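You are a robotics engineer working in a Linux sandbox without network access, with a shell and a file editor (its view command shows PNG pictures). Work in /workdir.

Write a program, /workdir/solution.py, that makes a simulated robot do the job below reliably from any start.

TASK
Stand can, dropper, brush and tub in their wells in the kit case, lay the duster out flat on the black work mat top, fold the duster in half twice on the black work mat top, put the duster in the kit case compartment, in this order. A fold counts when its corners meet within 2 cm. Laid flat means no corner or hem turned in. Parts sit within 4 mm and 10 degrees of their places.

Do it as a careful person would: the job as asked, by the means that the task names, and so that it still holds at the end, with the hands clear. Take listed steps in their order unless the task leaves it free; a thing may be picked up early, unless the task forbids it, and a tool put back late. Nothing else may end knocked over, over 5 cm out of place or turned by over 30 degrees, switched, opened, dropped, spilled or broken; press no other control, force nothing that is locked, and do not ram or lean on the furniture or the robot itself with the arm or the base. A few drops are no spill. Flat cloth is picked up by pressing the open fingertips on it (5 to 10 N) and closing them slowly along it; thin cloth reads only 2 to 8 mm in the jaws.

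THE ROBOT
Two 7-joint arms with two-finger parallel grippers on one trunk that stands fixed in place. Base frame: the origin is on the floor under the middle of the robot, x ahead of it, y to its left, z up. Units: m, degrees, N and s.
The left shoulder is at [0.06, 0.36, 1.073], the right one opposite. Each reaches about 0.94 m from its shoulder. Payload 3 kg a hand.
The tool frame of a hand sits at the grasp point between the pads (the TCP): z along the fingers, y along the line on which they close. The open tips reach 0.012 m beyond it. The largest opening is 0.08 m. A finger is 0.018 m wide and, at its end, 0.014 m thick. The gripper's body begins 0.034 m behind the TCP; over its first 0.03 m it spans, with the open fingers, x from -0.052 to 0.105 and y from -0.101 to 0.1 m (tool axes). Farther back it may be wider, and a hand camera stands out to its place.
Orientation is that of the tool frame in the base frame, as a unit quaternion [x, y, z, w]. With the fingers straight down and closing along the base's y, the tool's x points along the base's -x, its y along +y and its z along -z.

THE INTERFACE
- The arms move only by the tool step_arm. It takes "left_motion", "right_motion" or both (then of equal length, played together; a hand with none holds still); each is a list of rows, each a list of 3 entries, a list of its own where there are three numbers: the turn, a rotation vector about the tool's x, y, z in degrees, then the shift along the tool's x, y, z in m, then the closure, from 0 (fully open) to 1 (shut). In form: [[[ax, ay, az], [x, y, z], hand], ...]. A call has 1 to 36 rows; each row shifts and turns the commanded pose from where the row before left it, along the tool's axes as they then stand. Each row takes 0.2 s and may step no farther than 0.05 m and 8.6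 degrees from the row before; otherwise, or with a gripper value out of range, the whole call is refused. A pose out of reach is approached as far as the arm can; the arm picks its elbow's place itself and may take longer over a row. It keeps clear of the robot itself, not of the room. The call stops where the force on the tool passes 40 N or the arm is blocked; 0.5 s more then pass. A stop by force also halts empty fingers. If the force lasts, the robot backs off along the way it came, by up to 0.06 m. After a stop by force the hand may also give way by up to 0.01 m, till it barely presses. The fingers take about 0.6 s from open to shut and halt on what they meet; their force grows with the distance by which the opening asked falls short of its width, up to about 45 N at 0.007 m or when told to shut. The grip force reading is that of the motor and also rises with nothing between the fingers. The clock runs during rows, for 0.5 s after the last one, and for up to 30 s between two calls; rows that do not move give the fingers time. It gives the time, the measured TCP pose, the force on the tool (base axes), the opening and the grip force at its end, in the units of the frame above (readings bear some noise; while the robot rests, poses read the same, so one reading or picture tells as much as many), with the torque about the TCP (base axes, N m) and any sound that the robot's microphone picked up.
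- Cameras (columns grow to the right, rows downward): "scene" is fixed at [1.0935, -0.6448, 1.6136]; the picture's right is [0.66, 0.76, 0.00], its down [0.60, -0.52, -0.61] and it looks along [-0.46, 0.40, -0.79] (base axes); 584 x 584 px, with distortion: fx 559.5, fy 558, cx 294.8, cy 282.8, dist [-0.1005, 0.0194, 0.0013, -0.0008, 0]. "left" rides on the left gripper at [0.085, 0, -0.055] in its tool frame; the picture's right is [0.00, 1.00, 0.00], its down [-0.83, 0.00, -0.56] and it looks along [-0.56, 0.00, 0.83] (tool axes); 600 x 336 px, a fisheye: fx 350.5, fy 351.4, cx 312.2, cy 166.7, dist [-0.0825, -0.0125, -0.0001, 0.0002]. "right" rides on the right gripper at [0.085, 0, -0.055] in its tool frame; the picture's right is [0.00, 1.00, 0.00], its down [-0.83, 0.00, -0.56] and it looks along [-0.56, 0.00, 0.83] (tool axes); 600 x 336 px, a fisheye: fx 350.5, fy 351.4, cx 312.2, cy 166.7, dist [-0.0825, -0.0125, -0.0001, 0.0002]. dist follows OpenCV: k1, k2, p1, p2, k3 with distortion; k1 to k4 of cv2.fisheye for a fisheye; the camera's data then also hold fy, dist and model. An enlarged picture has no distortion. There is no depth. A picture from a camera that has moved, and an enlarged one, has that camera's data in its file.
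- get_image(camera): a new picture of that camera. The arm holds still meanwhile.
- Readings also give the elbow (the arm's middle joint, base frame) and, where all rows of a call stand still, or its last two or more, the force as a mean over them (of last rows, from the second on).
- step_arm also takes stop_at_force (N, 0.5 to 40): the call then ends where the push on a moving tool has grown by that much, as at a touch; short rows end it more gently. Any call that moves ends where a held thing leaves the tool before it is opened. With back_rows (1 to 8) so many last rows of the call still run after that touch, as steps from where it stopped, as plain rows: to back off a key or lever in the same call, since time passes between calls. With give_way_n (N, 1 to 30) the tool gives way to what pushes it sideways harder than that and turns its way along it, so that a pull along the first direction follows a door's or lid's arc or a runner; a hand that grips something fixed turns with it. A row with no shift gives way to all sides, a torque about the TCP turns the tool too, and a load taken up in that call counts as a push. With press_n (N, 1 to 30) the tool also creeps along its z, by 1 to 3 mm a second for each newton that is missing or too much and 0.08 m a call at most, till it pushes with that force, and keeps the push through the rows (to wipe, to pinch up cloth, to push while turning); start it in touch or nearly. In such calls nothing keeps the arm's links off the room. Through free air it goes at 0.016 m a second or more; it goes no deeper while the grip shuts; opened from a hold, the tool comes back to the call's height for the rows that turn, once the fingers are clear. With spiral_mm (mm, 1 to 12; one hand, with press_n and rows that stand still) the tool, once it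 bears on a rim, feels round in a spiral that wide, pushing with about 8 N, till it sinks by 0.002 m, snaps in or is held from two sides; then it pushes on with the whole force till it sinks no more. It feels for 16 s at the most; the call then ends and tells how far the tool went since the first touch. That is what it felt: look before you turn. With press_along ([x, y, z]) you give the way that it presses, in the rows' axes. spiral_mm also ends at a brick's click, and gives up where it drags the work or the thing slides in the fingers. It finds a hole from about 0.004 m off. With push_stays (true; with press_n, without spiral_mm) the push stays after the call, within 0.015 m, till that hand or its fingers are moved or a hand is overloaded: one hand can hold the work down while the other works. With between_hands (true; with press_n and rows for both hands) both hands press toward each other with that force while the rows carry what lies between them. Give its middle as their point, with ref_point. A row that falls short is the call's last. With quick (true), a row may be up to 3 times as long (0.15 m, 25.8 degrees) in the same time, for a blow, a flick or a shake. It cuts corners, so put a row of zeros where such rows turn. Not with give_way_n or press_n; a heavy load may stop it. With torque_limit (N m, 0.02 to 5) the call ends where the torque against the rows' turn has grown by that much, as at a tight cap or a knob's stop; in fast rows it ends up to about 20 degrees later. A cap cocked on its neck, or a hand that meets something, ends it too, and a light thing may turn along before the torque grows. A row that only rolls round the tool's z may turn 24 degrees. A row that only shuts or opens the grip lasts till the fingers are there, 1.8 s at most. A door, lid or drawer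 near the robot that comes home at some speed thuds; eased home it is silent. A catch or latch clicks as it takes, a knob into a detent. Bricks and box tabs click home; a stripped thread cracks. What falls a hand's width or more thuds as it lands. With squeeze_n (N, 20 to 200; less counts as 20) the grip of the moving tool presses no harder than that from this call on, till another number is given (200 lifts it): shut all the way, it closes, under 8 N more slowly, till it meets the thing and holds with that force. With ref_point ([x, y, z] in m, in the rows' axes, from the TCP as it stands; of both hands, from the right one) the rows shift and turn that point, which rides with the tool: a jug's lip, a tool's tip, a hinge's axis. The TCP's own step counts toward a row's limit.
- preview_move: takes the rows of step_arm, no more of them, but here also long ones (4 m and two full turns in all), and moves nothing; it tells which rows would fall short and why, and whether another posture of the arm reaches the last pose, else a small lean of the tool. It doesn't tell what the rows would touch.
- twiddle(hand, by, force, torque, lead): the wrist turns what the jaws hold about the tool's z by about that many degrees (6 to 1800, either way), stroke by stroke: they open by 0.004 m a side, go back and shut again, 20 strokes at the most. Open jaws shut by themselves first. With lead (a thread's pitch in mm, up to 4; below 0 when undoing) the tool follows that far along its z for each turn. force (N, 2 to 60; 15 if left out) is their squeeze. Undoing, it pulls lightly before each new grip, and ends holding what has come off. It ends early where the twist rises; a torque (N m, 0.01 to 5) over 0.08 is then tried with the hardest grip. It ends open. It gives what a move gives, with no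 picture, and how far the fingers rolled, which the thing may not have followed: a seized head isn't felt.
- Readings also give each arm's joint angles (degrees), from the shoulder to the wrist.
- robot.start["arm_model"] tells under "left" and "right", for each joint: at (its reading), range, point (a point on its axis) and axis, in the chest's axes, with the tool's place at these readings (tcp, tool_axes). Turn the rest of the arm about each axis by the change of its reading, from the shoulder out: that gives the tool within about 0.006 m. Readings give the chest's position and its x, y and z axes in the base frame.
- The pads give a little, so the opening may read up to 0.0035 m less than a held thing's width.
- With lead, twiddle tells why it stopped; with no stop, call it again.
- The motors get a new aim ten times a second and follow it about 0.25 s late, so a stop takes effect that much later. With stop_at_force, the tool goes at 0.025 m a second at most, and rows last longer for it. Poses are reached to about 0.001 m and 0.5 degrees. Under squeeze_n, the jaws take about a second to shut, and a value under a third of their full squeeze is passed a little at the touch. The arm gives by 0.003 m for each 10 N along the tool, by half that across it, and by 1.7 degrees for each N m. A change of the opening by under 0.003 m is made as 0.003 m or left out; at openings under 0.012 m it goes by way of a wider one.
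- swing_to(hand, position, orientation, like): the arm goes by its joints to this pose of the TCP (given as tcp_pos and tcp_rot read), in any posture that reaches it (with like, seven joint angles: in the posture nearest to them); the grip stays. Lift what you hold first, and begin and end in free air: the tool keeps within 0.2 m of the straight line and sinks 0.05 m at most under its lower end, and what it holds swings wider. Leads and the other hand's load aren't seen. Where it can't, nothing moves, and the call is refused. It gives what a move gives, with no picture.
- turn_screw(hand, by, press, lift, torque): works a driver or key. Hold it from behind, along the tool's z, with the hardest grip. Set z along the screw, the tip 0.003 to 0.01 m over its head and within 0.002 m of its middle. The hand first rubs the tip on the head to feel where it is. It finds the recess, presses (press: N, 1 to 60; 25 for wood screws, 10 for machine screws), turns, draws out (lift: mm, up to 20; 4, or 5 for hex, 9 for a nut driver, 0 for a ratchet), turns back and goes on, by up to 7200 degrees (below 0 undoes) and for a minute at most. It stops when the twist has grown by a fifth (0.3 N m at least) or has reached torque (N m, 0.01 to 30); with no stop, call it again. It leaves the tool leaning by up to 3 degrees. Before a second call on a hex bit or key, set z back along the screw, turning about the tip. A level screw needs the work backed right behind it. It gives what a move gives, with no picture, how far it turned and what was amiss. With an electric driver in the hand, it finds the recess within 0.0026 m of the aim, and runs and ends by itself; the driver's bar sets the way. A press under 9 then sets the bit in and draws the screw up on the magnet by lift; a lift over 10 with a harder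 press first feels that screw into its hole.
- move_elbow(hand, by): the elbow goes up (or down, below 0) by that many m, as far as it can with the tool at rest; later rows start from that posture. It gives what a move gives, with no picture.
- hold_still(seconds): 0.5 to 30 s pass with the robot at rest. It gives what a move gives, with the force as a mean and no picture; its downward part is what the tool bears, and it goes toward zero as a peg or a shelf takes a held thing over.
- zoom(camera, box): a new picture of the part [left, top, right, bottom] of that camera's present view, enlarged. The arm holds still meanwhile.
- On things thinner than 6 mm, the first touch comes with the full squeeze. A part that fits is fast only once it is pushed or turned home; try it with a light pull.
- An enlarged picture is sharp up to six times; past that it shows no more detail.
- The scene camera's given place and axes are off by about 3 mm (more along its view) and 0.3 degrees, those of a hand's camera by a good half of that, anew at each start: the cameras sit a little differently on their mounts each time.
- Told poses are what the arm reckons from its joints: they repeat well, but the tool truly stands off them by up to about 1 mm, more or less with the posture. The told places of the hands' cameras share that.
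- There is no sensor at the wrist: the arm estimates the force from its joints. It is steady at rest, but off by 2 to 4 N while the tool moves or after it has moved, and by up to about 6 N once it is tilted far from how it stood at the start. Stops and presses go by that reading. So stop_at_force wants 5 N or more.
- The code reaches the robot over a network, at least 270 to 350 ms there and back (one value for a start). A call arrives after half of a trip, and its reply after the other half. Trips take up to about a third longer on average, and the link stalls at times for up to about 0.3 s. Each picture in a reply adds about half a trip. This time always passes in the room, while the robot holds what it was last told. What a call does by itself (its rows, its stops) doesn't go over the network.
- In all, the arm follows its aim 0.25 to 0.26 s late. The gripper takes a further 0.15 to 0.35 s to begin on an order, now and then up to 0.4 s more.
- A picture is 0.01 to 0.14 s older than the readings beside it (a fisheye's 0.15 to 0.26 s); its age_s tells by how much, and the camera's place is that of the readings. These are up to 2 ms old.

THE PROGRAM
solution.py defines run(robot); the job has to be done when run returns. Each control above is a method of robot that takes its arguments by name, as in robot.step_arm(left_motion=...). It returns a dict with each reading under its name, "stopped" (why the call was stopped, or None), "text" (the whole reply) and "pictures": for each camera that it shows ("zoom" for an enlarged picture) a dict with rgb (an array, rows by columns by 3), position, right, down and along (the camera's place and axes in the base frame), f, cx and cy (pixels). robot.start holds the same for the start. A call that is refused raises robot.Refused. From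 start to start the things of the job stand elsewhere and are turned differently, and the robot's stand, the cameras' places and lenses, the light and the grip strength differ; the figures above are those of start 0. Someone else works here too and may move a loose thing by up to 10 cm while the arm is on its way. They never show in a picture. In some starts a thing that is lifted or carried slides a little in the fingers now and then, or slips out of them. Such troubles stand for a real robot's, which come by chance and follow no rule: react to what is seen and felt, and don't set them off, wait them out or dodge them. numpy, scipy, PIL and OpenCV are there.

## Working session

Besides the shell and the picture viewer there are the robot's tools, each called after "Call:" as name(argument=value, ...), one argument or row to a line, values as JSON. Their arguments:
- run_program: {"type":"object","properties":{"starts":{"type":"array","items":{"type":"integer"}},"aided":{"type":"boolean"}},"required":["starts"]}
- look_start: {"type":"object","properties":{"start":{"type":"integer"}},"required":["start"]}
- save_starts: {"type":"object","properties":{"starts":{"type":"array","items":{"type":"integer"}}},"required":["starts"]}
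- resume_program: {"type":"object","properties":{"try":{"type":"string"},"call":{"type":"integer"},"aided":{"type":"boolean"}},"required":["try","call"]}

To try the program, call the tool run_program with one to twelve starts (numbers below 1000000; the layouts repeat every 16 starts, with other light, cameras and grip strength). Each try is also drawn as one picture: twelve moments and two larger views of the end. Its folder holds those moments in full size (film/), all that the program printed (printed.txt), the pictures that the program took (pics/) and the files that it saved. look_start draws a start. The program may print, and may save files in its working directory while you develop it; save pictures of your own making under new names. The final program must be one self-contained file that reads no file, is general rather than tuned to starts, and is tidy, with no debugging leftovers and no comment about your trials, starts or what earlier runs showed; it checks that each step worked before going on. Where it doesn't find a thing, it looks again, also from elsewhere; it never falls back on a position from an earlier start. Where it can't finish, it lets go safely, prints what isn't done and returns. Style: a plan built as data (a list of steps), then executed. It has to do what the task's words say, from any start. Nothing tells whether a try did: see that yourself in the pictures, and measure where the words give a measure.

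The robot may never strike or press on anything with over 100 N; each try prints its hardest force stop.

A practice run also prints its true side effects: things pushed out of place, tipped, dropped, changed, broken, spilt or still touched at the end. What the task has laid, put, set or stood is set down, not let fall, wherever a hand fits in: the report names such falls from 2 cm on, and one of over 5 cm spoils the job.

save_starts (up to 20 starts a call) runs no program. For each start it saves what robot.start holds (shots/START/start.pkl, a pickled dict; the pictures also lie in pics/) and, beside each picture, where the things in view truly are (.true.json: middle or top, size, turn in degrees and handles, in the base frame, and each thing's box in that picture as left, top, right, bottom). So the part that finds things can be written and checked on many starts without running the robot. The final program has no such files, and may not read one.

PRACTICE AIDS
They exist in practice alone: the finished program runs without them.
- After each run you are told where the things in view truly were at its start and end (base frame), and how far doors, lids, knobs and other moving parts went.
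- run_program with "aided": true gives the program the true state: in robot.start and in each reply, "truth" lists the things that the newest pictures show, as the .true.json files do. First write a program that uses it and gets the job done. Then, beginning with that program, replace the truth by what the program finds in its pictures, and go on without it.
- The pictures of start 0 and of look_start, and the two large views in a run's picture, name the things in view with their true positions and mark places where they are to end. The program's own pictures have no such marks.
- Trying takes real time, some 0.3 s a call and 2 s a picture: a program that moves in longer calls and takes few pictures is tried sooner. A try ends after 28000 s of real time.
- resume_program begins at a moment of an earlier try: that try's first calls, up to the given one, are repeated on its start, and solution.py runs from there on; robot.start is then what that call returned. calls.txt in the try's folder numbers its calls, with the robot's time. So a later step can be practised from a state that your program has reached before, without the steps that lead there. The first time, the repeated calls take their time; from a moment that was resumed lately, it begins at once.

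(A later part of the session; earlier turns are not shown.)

View /tmp/a.png

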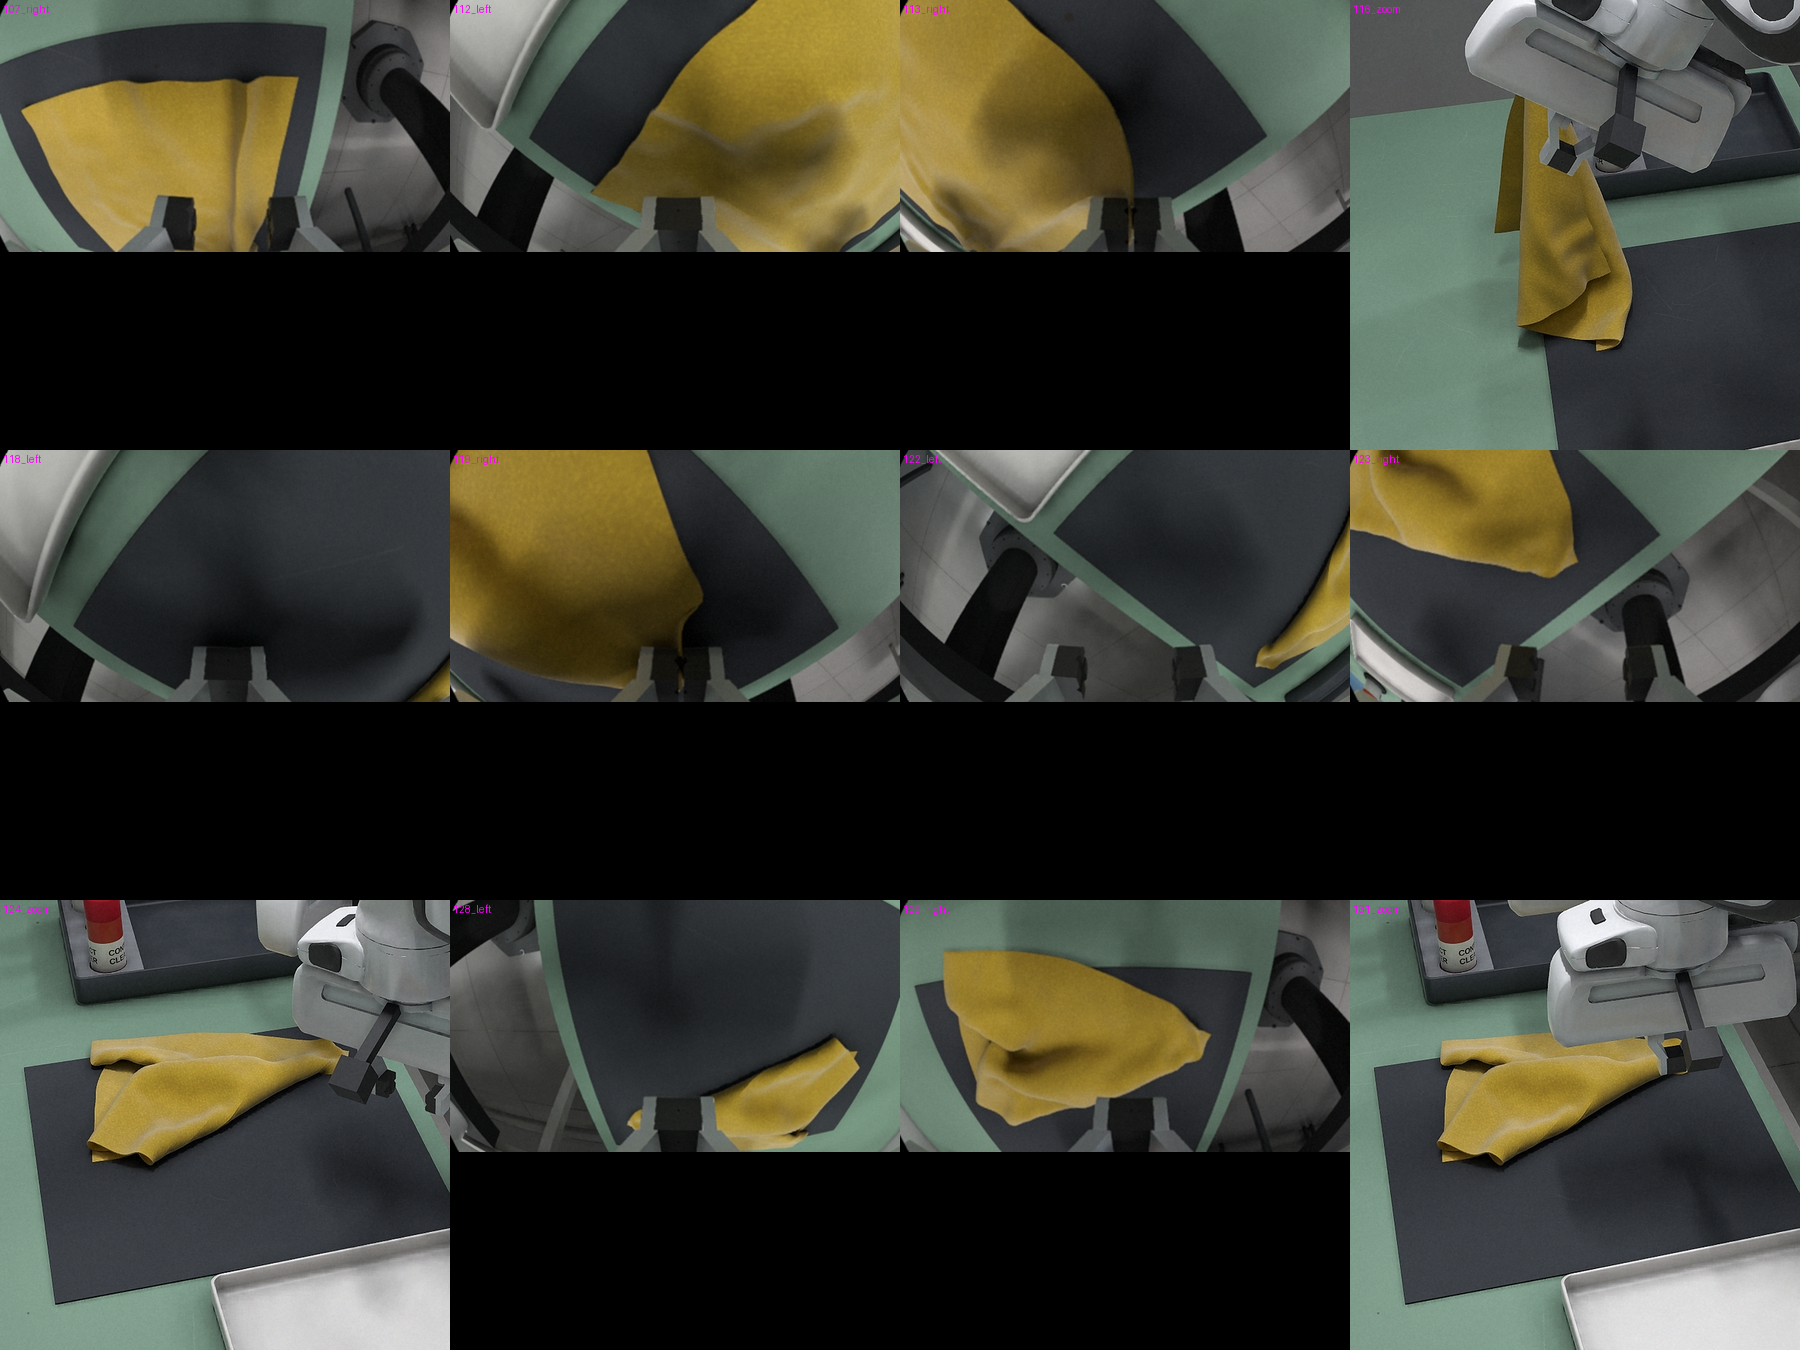

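```bash
cd /workdir; ls; ls src dev runs; cat src/00_head.py src/10_view.py src/20_find.py
```

```text
dev
pics
runs
shots
solution.py
src
start0
dev:
base.py
build.sh
devtools.py
lib.py
mock.py
mont.py
show.sh
t_col.py
t_find.py
t_hand.py
t_plan.py
t_prof.py
t_rings.py
t_wells.py
util.py
x_c1.py
x_c2.py
x_c3.py
x_parts.py
xlib.py

runs:
002_start0
003_start2
004_start13
005_start13
006_start4
006_start8
007_start0
007_start1
007_start10
007_start12
007_start14
007_start6
007_start7
007_start9
008_start1
008_start12
008_start14
008_start3
008_start6
008_start9
009_start14
010_start11
010_start2
010_start3
010_start5
010_start7
010_start8
011_start20
011_start24
011_start4
011_start8
012_start11
012_start13
012_start5
012_start8

src:
00_head.py
10_view.py
20_find.py
30_arms.py
40_parts.py
"""Pack the cleaning kit: stand four parts in their wells, spread the duster, fold it twice and stow it."""
from dataclasses import dataclass, replace

import cv2
import numpy as np
from scipy import ndimage
from scipy.optimize import least_squares
from scipy.spatial.transform import Rotation

UP = np.array([0.0, 0.0, 1.0])

# ---------------------------------------------------------------- what the things are like (m)

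TABLE_Z = 0.740
MAT_Z = 0.742
MAT_SIDE = 0.34
BENCH = ((0.45, -0.85), (1.15, 0.45))       # the stretch of table within the arms' range

# The case's frame: origin in the middle of the row of wells, x away from the compartment.
CASE_FLOOR_Z, CASE_BLOCK_Z, CASE_RIM_Z = 0.744, 0.7695, 0.774
CASE_OUTLINE = ((-0.217, -0.103), (0.039, 0.103))
CASE_BLOCK = ((-0.035, -0.099), (0.035, 0.099))
CASE_COMPARTMENT = ((-0.212, -0.099), (-0.036, 0.099))


@dataclass(frozen=True)
class Part:
    """A round part. Heights count from its foot."""
    name: str
    rings: tuple        # (height, radius) at each corner of its outline and each change of colour
    bands: tuple        # (from, to, colour)
    grip_height: float
    grip_width: float
    well_y: float
    well_radius: float

    @property
    def height(self):
        return self.rings[-1][0]

    @property
    def radius(self):
        return max(r for _, r in self.rings)

    def radius_at(self, height):
        return np.interp(height, *zip(*self.rings))


CAN = Part(
    "can", rings=((.002, .0179), (.0243, .0178), (.0588, .0178), (.0833, .0182), (.106, .0183), (.108, .0171)),
    bands=((.005, .021, "red"), (.027, .056, "label"), (.062, .104, "red")),
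    grip_height=0.094, grip_width=0.037, well_y=0.0715, well_radius=0.0194)
DROPPER = Part(
    "dropper", rings=((.002, .0101), (.0129, .0100), (.031, .0101), (.043, .0102), (.046, .0102), (.0505, .0069),
                      (.0593, .007), (.0626, .0029), (.074, .0015)),
    bands=((.004, .011, "leaf"), (.015, .029, "label"), (.033, .041, "leaf"), (.045, .048, "label"),
           (.053, .061, "leaf")),
    grip_height=0.063, grip_width=0.015, well_y=0.0265, well_radius=0.0114)
BRUSH = Part(
    "brush", rings=((0, .014), (.031, .0139), (.048, .0116), (.057, .0118), (.083, .0145), (.090, .010)),
    bands=((.004, .044, "wood"), (.061, .088, "black")),
    grip_height=0.079, grip_width=0.028, well_y=-0.0145, well_radius=0.0149)
TUB = Part(
    "tub", rings=((0, .0227), (.018, .0226), (.0458, .0227), (.065, .0235), (.0766, .0236)),
    bands=((.003, .015, "blue"), (.021, .043, "label"), (.049, .062, "blue"), (.067, .075, "label")),
    grip_height=0.066, grip_width=0.047, well_y=-0.0685, well_radius=0.0244)
PARTS = (CAN, DROPPER, BRUSH, TUB)


# ---------------------------------------------------------------- pictures

class View:
    """A picture with its camera. `mount` corrects the camera's seat: a turn, then a shift, in its own axes."""

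    def __init__(self, picture, mount=None):
        self.picture = picture
        self.rgb = picture["rgb"].astype(np.float32)
        self.focal = np.array([picture["f"], picture.get("fy", picture["f"])], float)
        self.middle = np.array([picture["cx"], picture["cy"]], float)
        self.dist = picture.get("dist")
        self.fisheye = picture.get("model") == "fisheye"
        self.seat(mount)

    def seat(self, mount):
        told = np.array([self.picture[k] for k in ("right", "down", "along")], float).T
        self.axes, self.origin = told, np.array(self.picture["position"], float)
        if mount is not None:
            self.axes = told @ Rotation.from_rotvec(mount[:3]).as_matrix()
            self.origin = self.origin + told @ mount[3:]

    def project(self, points):
        """Pixels of points (..., 3); far outside the picture for what the lens cannot see."""
        local = (np.asarray(points, float) - self.origin) @ self.axes
        flat = local[..., :2] / np.maximum(local[..., 2:], 1e-6)
        r2 = (flat ** 2).sum(-1, keepdims=True)
        k = self.dist
        if k is not None and self.fisheye:
            r = np.sqrt(r2) + 1e-12
            t = np.arctan(r)
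            flat = flat * t * np.polyval([k[3], k[2], k[1], k[0], 1], t * t) / r
        elif k is not None:
            tangential = np.array([k[3], k[2]])
            flat = flat * (np.polyval([k[4], k[1], k[0], 1], r2) + 2 * (flat @ tangential)[..., None]) + r2 * tangential
        return np.where(r2 < (6.0 if self.fisheye else 2.0), self.middle + self.focal * flat, -1e4)

    def shows(self, points, border=1):
        pixels = self.project(points)
        return ((pixels >= border) & (pixels <= np.array(self.rgb.shape[1::-1]) - 1 - border)).all(-1)

    def sample(self, points, image=None):
        """The picture (or a map of its size) at points; zero outside."""
        image = self.rgb if image is None else image
        pixels = self.project(points).astype(np.float32)
        listed = pixels.reshape(-1, 2)
        padded = np.resize(listed, (-(-len(listed) // 512), 512, 2))
        values = cv2.remap(image, padded, None, cv2.INTER_LINEAR)
        return values.reshape(-1, *image.shape[2:])[:len(listed)].reshape(pixels.shape[:-1] + image.shape[2:])


def grid(low, high, step, z):
    """Points of a level plane; the first index runs along x, the second along y."""
    x, y = np.meshgrid(*(np.arange(a, b, step) for a, b in zip(low, high)), indexing="ij")
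    return np.stack([x, y, np.full_like(x, z)], -1)


def heading(degrees):
    return np.array([np.cos(np.radians(degrees)), np.sin(np.radians(degrees)), 0.0])


def unit(v):
    return v / max(np.linalg.norm(v), 1e-12)


def ramp(x, low, high):
    return np.clip((x - low) / (high - low), 0.0, 1.0)


# Each colour is a box in (log red/green, log blue/green, log brightness).
COLOURS = {
    "red": ((0.42, 9), (-0.45, 9), (0, 9)),
    "blue": ((-9, -0.22), (0.16, 9), (0, 9)),
    "leaf": ((-9, -0.36), (-9, -0.15), (0, 9)),
    "wood": ((0.03, 0.38), (-0.62, -0.20), (3.5, 9)),
    "black": ((-0.12, 0.22), (-0.22, 0.04), (0, 4.1)),
    "label": ((-0.16, 0.14), (-0.18, 0.16), (4.1, 9)),
    "table": ((-0.34, -0.10), (-0.27, -0.02), (4.2, 9)),
    "mat": ((-0.15, 0.07), (-0.03, 0.20), (3.5, 4.65)),
    "yellow": ((0.0, 0.46), (-9, -0.30), (3.0, 9)),
}


def colour_map(view, colour):
    """How well each pixel fits a colour, from 0 to 1."""
    logs = np.log(cv2.GaussianBlur(view.rgb, (0, 0), 0.7) + 8)
    features = (logs[..., 0] - logs[..., 1], logs[..., 2] - logs[..., 1], logs.mean(-1))
    fit = np.ones(logs.shape[:2], np.float32)
    for value, (low, high), soft in zip(features, COLOURS[colour], (0.05, 0.05, 0.15)):
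        fit *= ramp(value, low - soft, low + soft) * (1 - ramp(value, high - soft, high + soft))
    return fit


# ---------------------------------------------------------------- the case and the mat

@dataclass
class Frame:
    """A level frame on the table."""
    origin: np.ndarray
    yaw: float

    def to_base(self, x, y, z):
        x, y = np.asarray(x)[..., None], np.asarray(y)[..., None]
        return np.r_[self.origin, z] + x * heading(self.yaw) + y * heading(self.yaw + 90)

    def from_base(self, points):
        offset = np.asarray(points)[..., :2] - self.origin
        return np.stack([offset @ heading(self.yaw)[:2], offset @ heading(self.yaw + 90)[:2]], -1)


def within(xy, box, margin=0.0):
    return ((xy >= np.add(box[0], margin)) & (xy <= np.subtract(box[1], margin))).all(-1)


def match_pattern(view, image, z, pattern, radius, yaws, step):
    """The frame at which a level pattern (values and mask over its own x, y) fits an image best, and the fit."""
    plane = grid(np.subtract(BENCH[0], 0.1), np.add(BENCH[1], 0.1), step, z)
    flat = view.sample(plane, image)
    cells = grid((-radius, -radius), (radius + step / 2, radius + step / 2), step, z)
    middle = len(cells) // 2
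    best = (None, -1.0)
    for yaw in yaws:
        values, mask = pattern(Frame(np.zeros(2), yaw).from_base(cells))
        mask = (mask / mask.sum()).astype(np.float32)
        values = values - (values * mask).sum()
        values = (values / np.sqrt((values ** 2 * mask).sum()) * mask).astype(np.float32)
        product, mean, square = (cv2.matchTemplate(a, b, cv2.TM_CCORR)
                                 for a, b in ((flat, values), (flat, mask), (flat ** 2, mask)))
        fit = product / np.sqrt(np.maximum(square - mean ** 2, 0) + 0.003)
        i, j = np.unravel_index(fit.argmax(), fit.shape)
        if fit[i, j] > best[1]:
            best = (Frame(plane[i + middle, j + middle, :2], float(yaw)), float(fit[i, j]))
    return best


def find_case(view):
    """The case, roughly, by its pale block with the four dark wells."""
    def pattern(xy):
        values = within(xy, CASE_BLOCK).astype(float)
        for part in PARTS:
            values[np.hypot(xy[..., 0], xy[..., 1] - part.well_y) < part.well_radius] = 0
        return values, within(xy, ((-0.075, -0.103), CASE_OUTLINE[1]))

    brightness = np.log(view.rgb.mean(-1) + 8)
    case, fit = match_pattern(view, brightness, CASE_BLOCK_Z, pattern, 0.132, range(-180, 180, 6), 0.003)
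    return case if fit > 0.45 else None


def find_mat(view):
    """The mat, roughly: a dark square on the green table."""
    def pattern(xy):
        size = np.abs(xy).max(-1)
        return (size < MAT_SIDE / 2).astype(float), (size < MAT_SIDE / 2 + 0.02) & (size > MAT_SIDE / 2 - 0.04)

    darkness = colour_map(view, "mat") - colour_map(view, "table")
    mat, fit = match_pattern(view, darkness, MAT_Z, pattern, 0.272, range(-45, 45, 3), 0.004)
    return mat if fit > 0.5 else None


def edge_offsets(view, points, normals, span, rising=False):
    """How far along each normal the clearest edge lies, and its strength (zero where none is seen)."""
    offsets = np.linspace(-span, span, 61)
    lines = points[:, None] + normals[:, None] * offsets[:, None]
    slope = ndimage.gaussian_filter1d(np.sqrt(view.sample(lines)), 0.0004 / (span / 30), axis=1, order=1,
                                      mode="nearest") / (span / 30) * 0.001
    strength = slope.sum(-1) / np.sqrt(3) if rising else np.linalg.norm(slope, axis=-1)
    peak = (strength * (1 - 0.5 * (offsets / span) ** 2)).argmax(1)
    seen = view.shows(lines).all(1) & (peak > 1) & (peak < len(offsets) - 2)
    return offsets[peak], np.where(seen, strength[np.arange(len(points)), peak], 0.0)


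def fit_wells(views, case, wells=PARTS, mount=None):
    """Fit the case to the wells' rims; without a known mount, fit the camera's seat as well."""
    around = np.array([heading(a) for a in range(0, 360, 6)])
    start = np.r_[case.origin, np.radians(case.yaw), CASE_BLOCK_Z, np.zeros(6) if mount is None else mount]
    spread = np.r_[0.02, 0.02, 0.1, 0.0005, np.repeat([0.003, 0.002], 3) * (1 if mount is None else 1e-3)]

    def centres(x):
        for view in views:
            view.seat(x[4:])
        return Frame(x[:2], np.degrees(x[2])).to_base(np.zeros(len(wells)), [p.well_y for p in wells], x[3])

    def misfit(scaled):
        x = start + scaled * spread
        middles, errors = centres(x), [3 * scaled]
        for view, k, local in rays:
            ray = local @ view.axes.T
            hits = view.origin + ray * (x[3] - view.origin[2]) / ray[:, 2:]
            errors.append((np.linalg.norm(hits - middles[k], axis=1) - wells[k].well_radius) / 0.0005)
        return np.concatenate(errors)

    scaled = np.zeros(len(start))
    for span in (0.007, 0.004, 0.002):
        middles, rays = centres(start + scaled * spread), []
        for view in views:
            for k, part in enumerate(wells):
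                rim = middles[k] + around * part.well_radius
                offset, strength = edge_offsets(view, rim, around, span, rising=True)
                rays.append((view, k, ((rim + around * offset[:, None] - view.origin) @ view.axes)[strength > 0.3]))
        scaled = least_squares(misfit, scaled, loss="soft_l1").x
    x = start + scaled * spread
    on_rim = (np.abs(misfit(scaled)[len(start):]) < 1).sum() / (len(around) * len(views) * len(wells))
    return Frame(x[:2], np.degrees(x[2])), x[4:], on_rim


# ---------------------------------------------------------------- the parts

def part_scores(view, maps, part, feet, axis):
    """How well the part's colours fit the picture with its foot at each of `feet`, from 0 to 1."""
    sight = view.origin - feet - axis * part.height / 2
    sight /= np.linalg.norm(sight, axis=1, keepdims=True)
    steep = sight @ axis
    facing = sight - steep[:, None] * axis
    facing /= np.linalg.norm(facing, axis=1, keepdims=True) + 1e-9
    side = np.cross(axis, facing)

    def points(heights, radii, angles):
        h, r, a = (v.reshape(-1, 1) for v in np.broadcast_arrays(heights, radii, np.radians(angles)))
        return feet[:, None] + h * axis + r * (np.cos(a) * facing[:, None] + np.sin(a) * side[:, None])

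    top = part.rings[-1][1]
    patches = [(part.bands[-1][2], points(part.height, 0.7 * top, np.arange(0, 360, 60)),
                points(part.height, top + 0.005, [120, 180, 240]), np.pi * top ** 2 * np.maximum(steep, 0))]
    for low, high, colour in part.bands:
        heights = np.linspace(low, high, 3)[:, None]
        radii = part.radius_at(heights)
        patches.append((colour, points(heights, radii, [-55, -20, 20, 55]), points(heights, radii + 0.005, [-90, 90]),
                        2 * radii.mean() * (high - low) * np.sqrt(1 - steep ** 2)))
    logs, total = 0.0, 1e-9
    for colour, skin, beside, area in patches:
        fit = view.sample(skin, maps[colour]).mean(1)
        if colour == "label":
            fit = ramp(fit, -0.1, 0.7)
        fit = fit * (1 - (0.3 if colour == "label" else 0.9) * view.sample(beside, maps[colour]).mean(1))
        logs = logs + np.sqrt(area) * np.log(fit + 0.03)
        total = total + np.sqrt(area)
    return np.exp(logs / total)


def part_maps(view, part):
    return {colour: colour_map(view, colour) for colour in {band[2] for band in part.bands}}


def find_part(view, part, around, reach, z=TABLE_Z):
    """The foot of the part standing within `reach` of a place, or None."""
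    maps = part_maps(view, part)
    feet = grid(np.subtract(around[:2], reach), np.add(around[:2], reach), 0.0015, z).reshape(-1, 3)
    for low, high, colour in part.bands:
        if colour != "label":
            nearby = cv2.dilate(maps[colour], np.ones((5, 5), np.uint8))
            facing = (view.origin - feet) * [1, 1, 0]
            facing /= np.linalg.norm(facing, axis=1, keepdims=True) + 1e-9
            middle = (low + high) / 2
            feet = feet[view.sample(feet + UP * middle + facing * part.radius_at(middle), nearby) > 0.2]
        if not len(feet):
            return None
    feet = feet[::len(feet) // 8000 + 1]
    scores = part_scores(view, maps, part, feet, UP)
    best = (scores >= 0.93 * scores.max()) & (np.linalg.norm(feet - feet[scores.argmax()], axis=1) < 0.01)
    return feet[best].mean(0) if scores.max() > 0.5 else None


def part_outline(view, part, foot, axis, heights):
    """Points of the part's visible rings and sides between two heights, with the directions across them."""
    facing = view.origin - foot
    facing = unit(facing - facing @ axis * axis)
    side = np.cross(axis, facing)
    points, tangents = [], []
    for height, radius in part.rings:
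        top_seen = height == part.height and (view.origin - foot) @ axis > height
        for a in np.radians(np.arange(-174, 180, 12) if top_seen else np.arange(-66, 67, 12)):
            points.append(foot + height * axis + radius * (np.cos(a) * facing + np.sin(a) * side))
            tangents.append(np.cos(a) * side - np.sin(a) * facing)
    distance = (view.origin - foot) @ facing
    for height in np.arange(0.003, part.height - 0.003, 0.002):
        radius = part.radius_at(height)
        lean = radius / distance
        for sign in (-1, 1):
            points.append(foot + height * axis + radius * (lean * facing + sign * np.sqrt(1 - lean ** 2) * side))
            tangents.append(axis)
    points = np.array(points)
    normals = np.cross(tangents, points - view.origin)
    kept = np.abs((points - foot) @ axis - np.mean(heights)) <= np.ptp(heights) / 2 + 1e-6
    return points[kept], (normals / np.linalg.norm(normals, axis=1, keepdims=True))[kept]


def fit_part(view, part, foot, axis, shift, lean, heights=(0, 1), spans=(0.004, 0.002, 0.001)):
    """Refine a part's foot and axis by its edges. `shift` and `lean` tell how far they may be off."""
    first_foot, first_axis = foot, axis
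    stiffness = 1 / np.r_[shift, [lean] * 3]
    for span in spans:
        points, normals = part_outline(view, part, foot, axis, heights)
        offset, strength = edge_offsets(view, points, normals, span)
        pivot = foot + axis * part.grip_height
        moved = np.r_[pivot - first_foot - first_axis * part.grip_height, np.cross(first_axis, axis)]
        rows = np.c_[normals, np.cross(points - pivot, normals)]
        change = np.zeros(6)
        for scale in span * np.array([1, 0.5, 0.25, 0.2, 0.2]):
            weight = ramp(strength, 0.2, 1.2) / (1 + ((rows @ change - offset) / scale) ** 2) / 0.001 ** 2
            change = np.linalg.solve(rows.T * weight @ rows + np.diag(stiffness ** 2),
                                     rows.T * weight @ offset - stiffness ** 2 * moved)
        axis = Rotation.from_rotvec(change[3:]).apply(axis)
        foot = pivot + change[:3] - axis * part.grip_height
    on_edge = (np.abs(rows @ change - offset) < 0.0005) & (strength > 0.3)
    return foot, axis, on_edge.sum() / max(view.shows(points).sum(), 30)
```

```bash
cd /workdir; cat src/30_arms.py
```

```text
# ---------------------------------------------------------------- the arms

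class Trouble(Exception):
    """A step did not go as planned."""


DOWN = Rotation.from_quat([0, 1, 0, 0])
FULL_OPENING = 0.08
SHOULDERS = {"left": np.array([0.06, 0.36, 1.073]), "right": np.array([0.06, -0.36, 1.073])}
LENS = np.array([0.085, 0.0, -0.055])       # a hand camera's place in the tool frame


@dataclass(frozen=True, eq=False)
class Pose:
    """A hand's pose. At yaw 0 the jaws close along y; `lean` tilts the fingers toward +x and +y (degrees)."""
    at: np.ndarray
    yaw: float
    lean: tuple = (0.0, 0.0)
    opening: float = 0.0

    @property
    def turn(self):
        tilt = Rotation.from_rotvec(np.cross([*self.lean[:2], 0.0], UP), degrees=True)
        return tilt * Rotation.from_euler("z", self.yaw, degrees=True) * DOWN

    @property
    def pointing(self):
        return self.turn.apply(UP)

    def turned_to(self, turn):
        """This pose with another orientation, its yaw counted on from the present one."""
        pointing = turn.apply(UP)
        lean = unit(pointing[:2]) * np.degrees(np.arccos(np.clip(-pointing[2], -1, 1)))
        extra = (turn.inv() * replace(self, lean=lean).turn).as_rotvec(degrees=True)[2]
        return replace(self, yaw=self.yaw + extra, lean=lean)

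    def shifted(self, by):
        return replace(self, at=self.at + np.asarray(by, float))

    def raised_to(self, z):
        return replace(self, at=np.r_[self.at[:2], z])

    def opened(self, opening):
        return replace(self, opening=opening)

    def toward(self, other, share):
        def mix(a, b):
            return np.add(a, share * np.subtract(b, a))
        return Pose(mix(self.at, other.at), mix(self.yaw, other.yaw), mix(self.lean[:2], other.lean[:2]),
                    mix(self.opening, other.opening))

    def degrees_to(self, other):
        return np.linalg.norm([other.yaw - self.yaw, *np.subtract(other.lean[:2], self.lean[:2])])


def looking_at(target, distance, yaw, lean=(0.0, 0.0), opening=FULL_OPENING):
    """The pose whose camera has a target at that distance, in the part of its picture free of the fingers."""
    pose = Pose(np.asarray(target, float), yaw, lean, opening)
    sight = np.array([-np.sin(np.radians(28)), 0.0, np.cos(np.radians(28))])
    return pose.shifted(-pose.turn.apply(LENS + distance * sight))


def reach_left(hand, pose):
    """How much farther the arm could stretch at a pose."""
    pointing = pose.pointing
    to_shoulder = SHOULDERS[hand] - (pose.at - 0.207 * pointing)
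    along = to_shoulder @ pointing
    return 0.708 - np.hypot(along, np.linalg.norm(to_shoulder - along * pointing) - 0.088)


class Arms:
    """Moves the hands through poses and keeps their last readings."""

    def __init__(self, robot):
        self.robot = robot
        self.pose = {hand: Pose(np.zeros(3), 0.0, opening=robot.start[hand + "_width"]) for hand in SHOULDERS}
        self.read(robot.start)

    def read(self, reply):
        self.reply = reply
        for hand, pose in self.pose.items():
            pose = pose.turned_to(Rotation.from_quat(reply[hand + "_tcp_rot"]))
            self.pose[hand] = replace(pose, at=np.array(reply[hand + "_tcp_pos"], float))

    def width(self, hand):
        return self.reply[hand + "_width"]

    def rows(self, hand, poses):
        rows = []
        for a, b in zip([self.pose[hand], *poses], poses):
            back = a.turn.inv()
            rows.append([(back * b.turn).as_rotvec(degrees=True).tolist(), back.apply(b.at - a.at).tolist(),
                         float(np.clip(1 - b.opening / FULL_OPENING, 0, 1))])
        return rows

    def between(self, ways, step, degrees):
        """Fill in poses so that no row is longer than `step` or turns more than `degrees`."""
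        filled = {hand: [self.pose[hand]] for hand in ways}
        for goals in zip(*ways.values()):
            legs = [(poses[-1], goal) for poses, goal in zip(filled.values(), goals)]
            count = int(max(max(np.linalg.norm(b.at - a.at) / step, a.degrees_to(b) / degrees) for a, b in legs)) + 1
            for poses, (a, b) in zip(filled.values(), legs):
                poses += [a.toward(b, (k + 1) / count) for k in range(count)]
        return {hand: poses[1:] for hand, poses in filled.items()}

    def play(self, ways, step=0.04, **options):
        """Lead each hand through its list of poses; tells why the motion was stopped, if it was."""
        filled = self.between(ways, step, 7.5)
        for first in range(0, len(next(iter(filled.values()))), 36):
            batch = {hand: poses[first:first + 36] for hand, poses in filled.items()}
            reply = self.robot.step_arm(**{hand + "_motion": self.rows(hand, poses) for hand, poses in batch.items()},
                                        **options)
            self.pose.update({hand: poses[-1] for hand, poses in batch.items()})
            self.read(reply)
            if reply["stopped"]:
                return reply["stopped"]
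            for hand, poses in batch.items():
                if "press_n" not in options and np.linalg.norm(self.pose[hand].at - poses[-1].at) > 0.008:
                    return f"the {hand} arm fell short"
        return None

    def move(self, ways, step=0.04, **options):
        """As `play`, where nothing should stop the hands."""
        stopped = self.play(ways, step, **options)
        if stopped:
            raise Trouble(stopped)

    def can_follow(self, hand, poses):
        rows = self.rows(hand, self.between({hand: poses}, 1.0, 45)[hand])
        return not any("fall short" in key for key in self.robot.preview_move(**{hand + "_motion": rows}))


class Eyes:
    """Takes pictures, with each camera's seat as far as it is known."""

    def __init__(self, robot, arms):
        self.robot, self.arms = robot, arms
        self.first = robot.start["pictures"]
        self.first_pose = dict(arms.pose)
        self.mount = {camera: None for camera in self.first}

    def look(self, camera):
        return View(self.robot.get_image(camera=camera)["pictures"][camera], self.mount[camera])

    def lens(self, camera):
        """The camera as it stands now, without a new picture."""
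        picture = dict(self.first[camera])
        if camera in SHOULDERS:
            then, now = self.first_pose[camera], self.arms.pose[camera]
            turn = now.turn * then.turn.inv()
            picture.update({axis: turn.apply(picture[axis]) for axis in ("right", "down", "along")},
                           position=now.at + turn.apply(picture["position"] - then.at))
        return View(picture)

    def zoom(self, camera, target, radius):
        """An enlarged picture of what lies within a radius of a target."""
        lens = self.lens(camera)
        size = np.array(lens.rgb.shape[1::-1])
        half = min(lens.focal[0] * radius / np.linalg.norm(target - lens.origin), size.min() / 2)
        middle = np.clip(lens.project(target), half, size - half)
        box = [int(v) for v in (*(middle - half), *(middle + half))]
        return View(self.robot.zoom(camera=camera, box=box)["pictures"]["zoom"], self.mount[camera])


# ---------------------------------------------------------------- keeping clear

def hand_boxes(opening):
    """The hand as boxes (low corner, high corner) in the tool frame."""
    boxes = [((-.022, -.102, -.060), (.022, .102, -.034)), ((-.032, -.102, -.126), (.032, .102, -.060)),
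             ((-.052, -.022, -.110), (0.0, .022, -.050)), ((.073, -.016, -.090), (.114, .016, -.046)),
             ((.030, -.012, -.110), (.090, .012, -.070)), ((-.050, -.050, -.250), (.050, .050, -.110))]
    for back, front, thickness in ((-.005, .012, .016), (-.020, -.005, .021), (-.034, -.020, .026)):
        inner, outer = opening / 2, opening / 2 + thickness
        boxes += [((-.0105, inner, back), (.0105, outer, front)), ((-.0105, -outer, back), (.0105, -inner, front))]
    return np.array(boxes)


def clearance(pose, points):
    """The gap between the hand and the nearest of the points, or the table."""
    boxes, turn = hand_boxes(pose.opening), pose.turn.as_matrix()
    middles, halves = boxes.mean(1), (boxes[:, 1] - boxes[:, 0]) / 2
    gap = pose.at[2] + (middles @ turn[2] - halves @ np.abs(turn[2])).min() - MAT_Z
    local = (points[np.linalg.norm(points - pose.at, axis=1) < 0.2] - pose.at) @ turn
    outside = np.abs(local[:, None] - middles) - halves
    return (np.linalg.norm(np.maximum(outside, 0), axis=-1) + np.minimum(outside.max(-1), 0)).min(initial=gap)


def part_skin(part, foot, axis=UP):
    """Points all over a part."""
    across = unit(np.cross(axis, [0.3, 0.5, 0.8]))
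    spokes = Rotation.from_rotvec(np.outer(np.arange(0, 360, 30), axis), degrees=True).apply(across)
    heights = np.linspace(0, part.height, 11)[:, None, None]
    return np.r_[(foot + heights * axis + part.radius_at(heights) * spokes).reshape(-1, 3), [foot + part.height * axis]]


def case_skin(case):
    """Points all over the top of the case."""
    cells = grid(CASE_OUTLINE[0], np.add(CASE_OUTLINE[1], 0.006), 0.0128, 0).reshape(-1, 3)
    return case.to_base(cells[:, 0], cells[:, 1], CASE_RIM_Z)
```

```bash
cd /workdir; cat src/40_parts.py
```

```text
# ---------------------------------------------------------------- standing the parts in their wells

TRAVEL_Z = 0.93         # an empty hand passes over everything on the bench at this height
LOOK_Z = 0.862          # no point of a hand is lower than this while it looks at a part
PARKED = {"left": Pose(np.array([0.50, 0.30, 1.02]), 0.0, opening=FULL_OPENING),
          "right": Pose(np.array([0.50, -0.45, 1.02]), 0.0, opening=FULL_OPENING)}


def gripping(part, foot, axis, azimuth, tilt, opening):
    """The pose that holds a part by its top, the fingers tilted against its axis toward an azimuth."""
    return Pose(foot + axis * part.grip_height, azimuth, tilt * heading(azimuth)[:2], opening)


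def backed_off(pose):
    """The pose drawn back along the fingers till the whole hand is above the tallest part."""
    lowest = clearance(pose, np.zeros((0, 3))) + MAT_Z
    return pose.shifted(pose.pointing * max(LOOK_Z - lowest, 0.045) / pose.pointing[2])


def rate_grip(pose, obstacles):
    """How good a grip pose is: room around the hand on its way in counts most."""
    if reach_left("right", pose) < 0:
        return -1.0
    room = min(clearance(pose.toward(backed_off(pose), share), obstacles) for share in (0, 0.3, 0.6))
    return min(room, 0.012) + 0.1 * min(reach_left("right", pose), 0.02) - 0.00002 * abs(pose.yaw - 15)


class Bench:
    """What is known about the things on the bench, and the ways to find them."""

    def __init__(self, robot):
        self.arms = Arms(robot)
        self.eyes = Eyes(robot, self.arms)
        self.case = self.mat = None
        self.spots = {}         # foot and axis of each part
        self.seated = []

    def travel(self, hand, pose):
        """Take an empty hand to a pose, over everything."""
        now = self.arms.pose[hand]
        over = [end.raised_to(TRAVEL_Z) for end in (now, pose) if end.at[2] < TRAVEL_Z]
        self.arms.move({hand: [*over, pose]}, step=0.048)

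    def well(self, part):
        return self.case.to_base(0, part.well_y, CASE_FLOOR_Z)

    def obstacles(self, but):
        return np.concatenate([case_skin(self.case)]
                              + [part_skin(part, *spot) for part, spot in self.spots.items() if part is not but])

    def overviews(self):
        """Pictures of the whole bench, from one place after another."""
        yield View(self.eyes.first["scene"])
        for hand in SHOULDERS:
            self.travel(hand, PARKED[hand].shifted([-0.15, 0, 0]))
        yield self.eyes.look("scene")
        for y in (-0.5, -0.15):
            self.travel("right", looking_at([0.75, y, TABLE_Z], 0.5, 0))
            yield self.eyes.look("right")

    def get_bearings(self):
        """Find the mat and the case, and seat the right hand's camera by the wells."""
        self.case = self.mat = None
        for view in self.overviews():
            self.case, self.mat = self.case or find_case(view), self.mat or find_mat(view)
            if self.case and self.mat:
                break
        else:
            raise Trouble("the mat or the case is not to be seen")
        self.travel("left", PARKED["left"])
        views = []
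        for yaw, tilt, distance in ((90, 20, 0.28), (0, 0, 0.30), (0, 15, 0.22), (-90, 20, 0.26)):
            middle = self.case.to_base(0, 0, CASE_BLOCK_Z)
            self.travel("right", looking_at(middle, distance, yaw, (tilt, 0)))
            views.append(self.eyes.zoom("right", middle, 0.11 if views else 0.13))
            if len(views) == 1:
                self.case = find_case(views[0]) or self.case
        self.case, mount, on_rim = fit_wells(views, self.case)
        if on_rim < 0.6:
            raise Trouble("the wells are not where they seemed to be")
        self.eyes.mount["right"] = mount

    def note_parts(self, view, parts, around, reach):
        """Note those of the parts that a picture shows near a place, and return them."""
        found = []
        for part in parts:
            foot = find_part(view, part, around, reach)
            if foot is not None:
                found.append(part)
                if part not in self.spots or np.linalg.norm(foot - self.spots[part][0]) > 0.008:
                    self.spots[part] = (foot, UP)
        return found

    def survey(self):
        """Look from several sides till all parts that are not yet seated are found."""
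        missing = [part for part in PARTS if part not in self.seated]
        for part in missing:
            self.spots.pop(part, None)
        middle = self.case.to_base(-0.05, 0.16, TABLE_Z + 0.03)
        for yaw, tilt in ((-90, 12), (90, 12), (0, 15)):
            self.travel("right", looking_at(middle, 0.42, yaw, tilt * heading(yaw)[:2]))
            for side in (-0.11, 0.11):
                view = self.eyes.zoom("right", middle + side * heading(yaw + 90), 0.19)
                found = self.note_parts(view, missing, middle, 0.35)
                missing = [part for part in missing if part not in found]
                if not missing:
                    return

    def plan_grip(self, part):
        """The poses that take a part and put it in its well, with the same tilt in both."""
        obstacles, options = self.obstacles(part), []
        for tilt in (0, 10, 20, 30, 38, 45):
            picks, places = (
                sorted(((rate_grip(pose, obstacles), pose) for pose in
                        (gripping(part, *spot, azimuth, tilt, part.grip_width + slack) for azimuth in range(-100, 131, 10))),
                       key=lambda rated: -rated[0])[:3]
                for spot, slack in ((self.spots[part], 0.018), ((self.well(part), UP), 0.008)))
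            options += [(min(a, b) + 0.2 * (a + b) - 0.00004 * tilt, pick, place)
                        for a, pick in picks for b, place in places if min(a, b) > -0.002]
        for _, pick, place in sorted(options, key=lambda option: -option[0])[:12]:
            way = [backed_off(pick), pick, pick.shifted(0.07 * UP), place.shifted(0.07 * UP), place, backed_off(place)]
            if self.arms.can_follow("right", way):
                return pick, place
        raise Trouble(f"there is no room to take the {part.name}")

    def line_up(self, part):
        """Bring the hand before a part and measure it from there; returns the poses to take and to place it."""
        for _ in range(4):
            if part not in self.spots:
                self.survey()
            if part not in self.spots:
                raise Trouble(f"the {part.name} is not to be seen")
            pick, place = self.plan_grip(part)
            self.travel("right", backed_off(pick))
            before = dict(self.spots)
            loose = [other for other in PARTS if other not in self.seated]
            if part not in self.note_parts(self.eyes.look("right"), loose, pick.at, 0.16):
                del self.spots[part]
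                continue
            foot, axis = self.spots[part]
            view = self.eyes.zoom("right", foot + axis * part.height / 2, 0.65 * part.height)
            foot, axis, _ = fit_part(view, part, foot, axis, (0.01, 0.01, 0.001), 0.01)
            foot, axis, quality = fit_part(view, part, foot, axis, (0.003, 0.003, 0.002), 0.05)
            self.spots[part] = (foot, axis)
            pick = replace(pick, at=foot + axis * part.grip_height)
            if quality > 0.5 and np.linalg.norm(foot - before[part][0]) < 0.012 and (
                    rate_grip(pick, self.obstacles(part)) > 0.004 or all(
                        self.spots[other] is before.get(other) for other in self.spots if other is not part)):
                return pick, place
        raise Trouble(f"the {part.name} cannot be made out")

    def carry(self, part, goal):
        """Carry the part in the hand to a pose, no higher than needed."""
        start, obstacles = self.arms.pose["right"], self.obstacles(part)
        foot = self.spots[part][0] - start.at
        for z in np.arange(max(start.at[2], goal.at[2]), 1.0, 0.01):
            way = [start.raised_to(z), goal.raised_to(z), goal]
            poses = [way[0].toward(way[1], share) for share in np.linspace(0, 1, 13)]
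            above_foot = obstacles[obstacles[:, 2] > z + foot[2] - 0.012]
            if all(clearance(pose, obstacles) > 0.012 and np.linalg.norm(
                    above_foot[:, :2] - pose.at[:2], axis=1).min(initial=1) > part.radius + 0.012 for pose in poses):
                break
        self.arms.move({"right": way}, step=0.03)

    def measure_held(self, view, part, hold):
        """The foot and axis of the held part in the tool frame, starting from an earlier measure; None if unseen."""
        pose = self.arms.pose["right"]
        foot, axis = pose.at + pose.turn.apply(hold[0]), pose.turn.apply(hold[1])
        fits = [fit_part(view, part, foot - axis * sunk, axis, (0.004, 0.004, 0.006), 0.1, (0, part.grip_height - 0.016))
                for sunk in (0, 0.005, 0.01, -0.005)]
        foot, axis, quality = max(fits, key=lambda fit: fit[2])
        return pose.turn.inv().apply([foot - pose.at, axis]) if quality > 0.5 else None

    def take(self, part, pick):
        """Grip a part. Returns its foot and axis in the tool frame, and by how much the camera misjudges them."""
        arms = self.arms
        arms.move({"right": [pick.toward(backed_off(pick), 0.75)]}, step=0.02)
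        arms.move({"right": [pick]}, step=0.005, stop_at_force=7)
        arms.move({"right": [pick.opened(0)]})
        if abs(arms.width("right") - part.grip_width) > 0.007:
            raise Trouble(f"the {part.name} is not in the jaws")
        pose, (foot, axis) = arms.pose["right"], self.spots[part]
        hold = pose.turn.inv().apply([foot - pose.at, axis])
        hold[0, 1] = -hold[1, 1] * part.grip_height     # the jaws centre it
        seen = self.measure_held(self.eyes.look("right"), part, hold)
        return hold, np.zeros((2, 3)) if seen is None else seen - hold

    def lower_into_well(self, part, hold, misjudged):
        """Line the held part up with its well by sight, and let it down till it stands on the well's floor."""
        arms, depth = self.arms, CASE_BLOCK_Z - CASE_FLOOR_Z
        for _ in range(3):
            view = self.eyes.look("right")
            seen = self.measure_held(view, part, hold + misjudged)
            log("hold", hold.round(4).tolist(), "mis", misjudged.round(4).tolist(), "slid", None if seen is None else (seen - misjudged - hold).round(4).tolist())
            if seen is not None and (np.linalg.norm(seen - misjudged - hold, axis=1) > (0.003, 0.04)).any():
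                hold = seen - misjudged     # it has slid in the jaws
            empty = [other for other in PARTS if other not in self.seated]
            case, _, on_rim = fit_wells([view], self.case, empty, self.eyes.mount["right"])
            if on_rim > 0.3:
                self.case = case
            pose = arms.pose["right"]
            upright = Rotation.align_vectors([UP], [pose.turn.apply(hold[1])])[0] * pose.turn
            seat = replace(pose.turned_to(upright), at=self.well(part) - upright.apply(hold[0]))
            arms.move({"right": [seat.shifted((depth + 0.02) * UP), seat.shifted((depth + 0.006) * UP)]}, step=0.02)
            arms.play({"right": [seat.shifted(-0.006 * UP)]}, step=0.004, stop_at_force=7)
            if arms.pose["right"].at[2] > seat.at[2] + 0.008:
                down = arms.pose["right"].turn.inv().apply(-UP).tolist()
                arms.play({"right": [arms.pose["right"]] * 3}, press_n=8, spiral_mm=5, press_along=down)
            if arms.pose["right"].at[2] < seat.at[2] + 0.008:
                return
            arms.move({"right": [seat.shifted((depth + 0.035) * UP)]})
        raise Trouble(f"the {part.name} does not go into its well")

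    def sits_in_well(self, part):
        well = self.well(part)
        view = self.eyes.zoom("right", well + UP * (0.013 + part.height / 2), 0.6 * part.height)
        foot, axis, quality = fit_part(view, part, well, UP, (0.002, 0.002, 0.004), 0.05, (0.029, 1))
        middle = foot + axis * part.height / 2 - well - UP * part.height / 2
        return quality > 0.45 and np.linalg.norm(middle) < 0.004 and axis[2] > np.cos(np.radians(8))

    def stand_part(self, part):
        """Take a part and stand it in its well."""
        arms = self.arms
        pick, place = self.line_up(part)
        hold, misjudged = self.take(part, pick)
        self.carry(part, place.opened(0).shifted(0.06 * UP))
        self.lower_into_well(part, hold, misjudged)
        let_go = arms.pose["right"].opened(arms.width("right") + 0.01)
        arms.move({"right": [let_go]})
        arms.move({"right": [backed_off(let_go)]}, step=0.015)
        self.spots[part] = (self.well(part), UP)
        if not self.sits_in_well(part):
            raise Trouble(f"the {part.name} does not sit in its well")
        self.seated.append(part)
```

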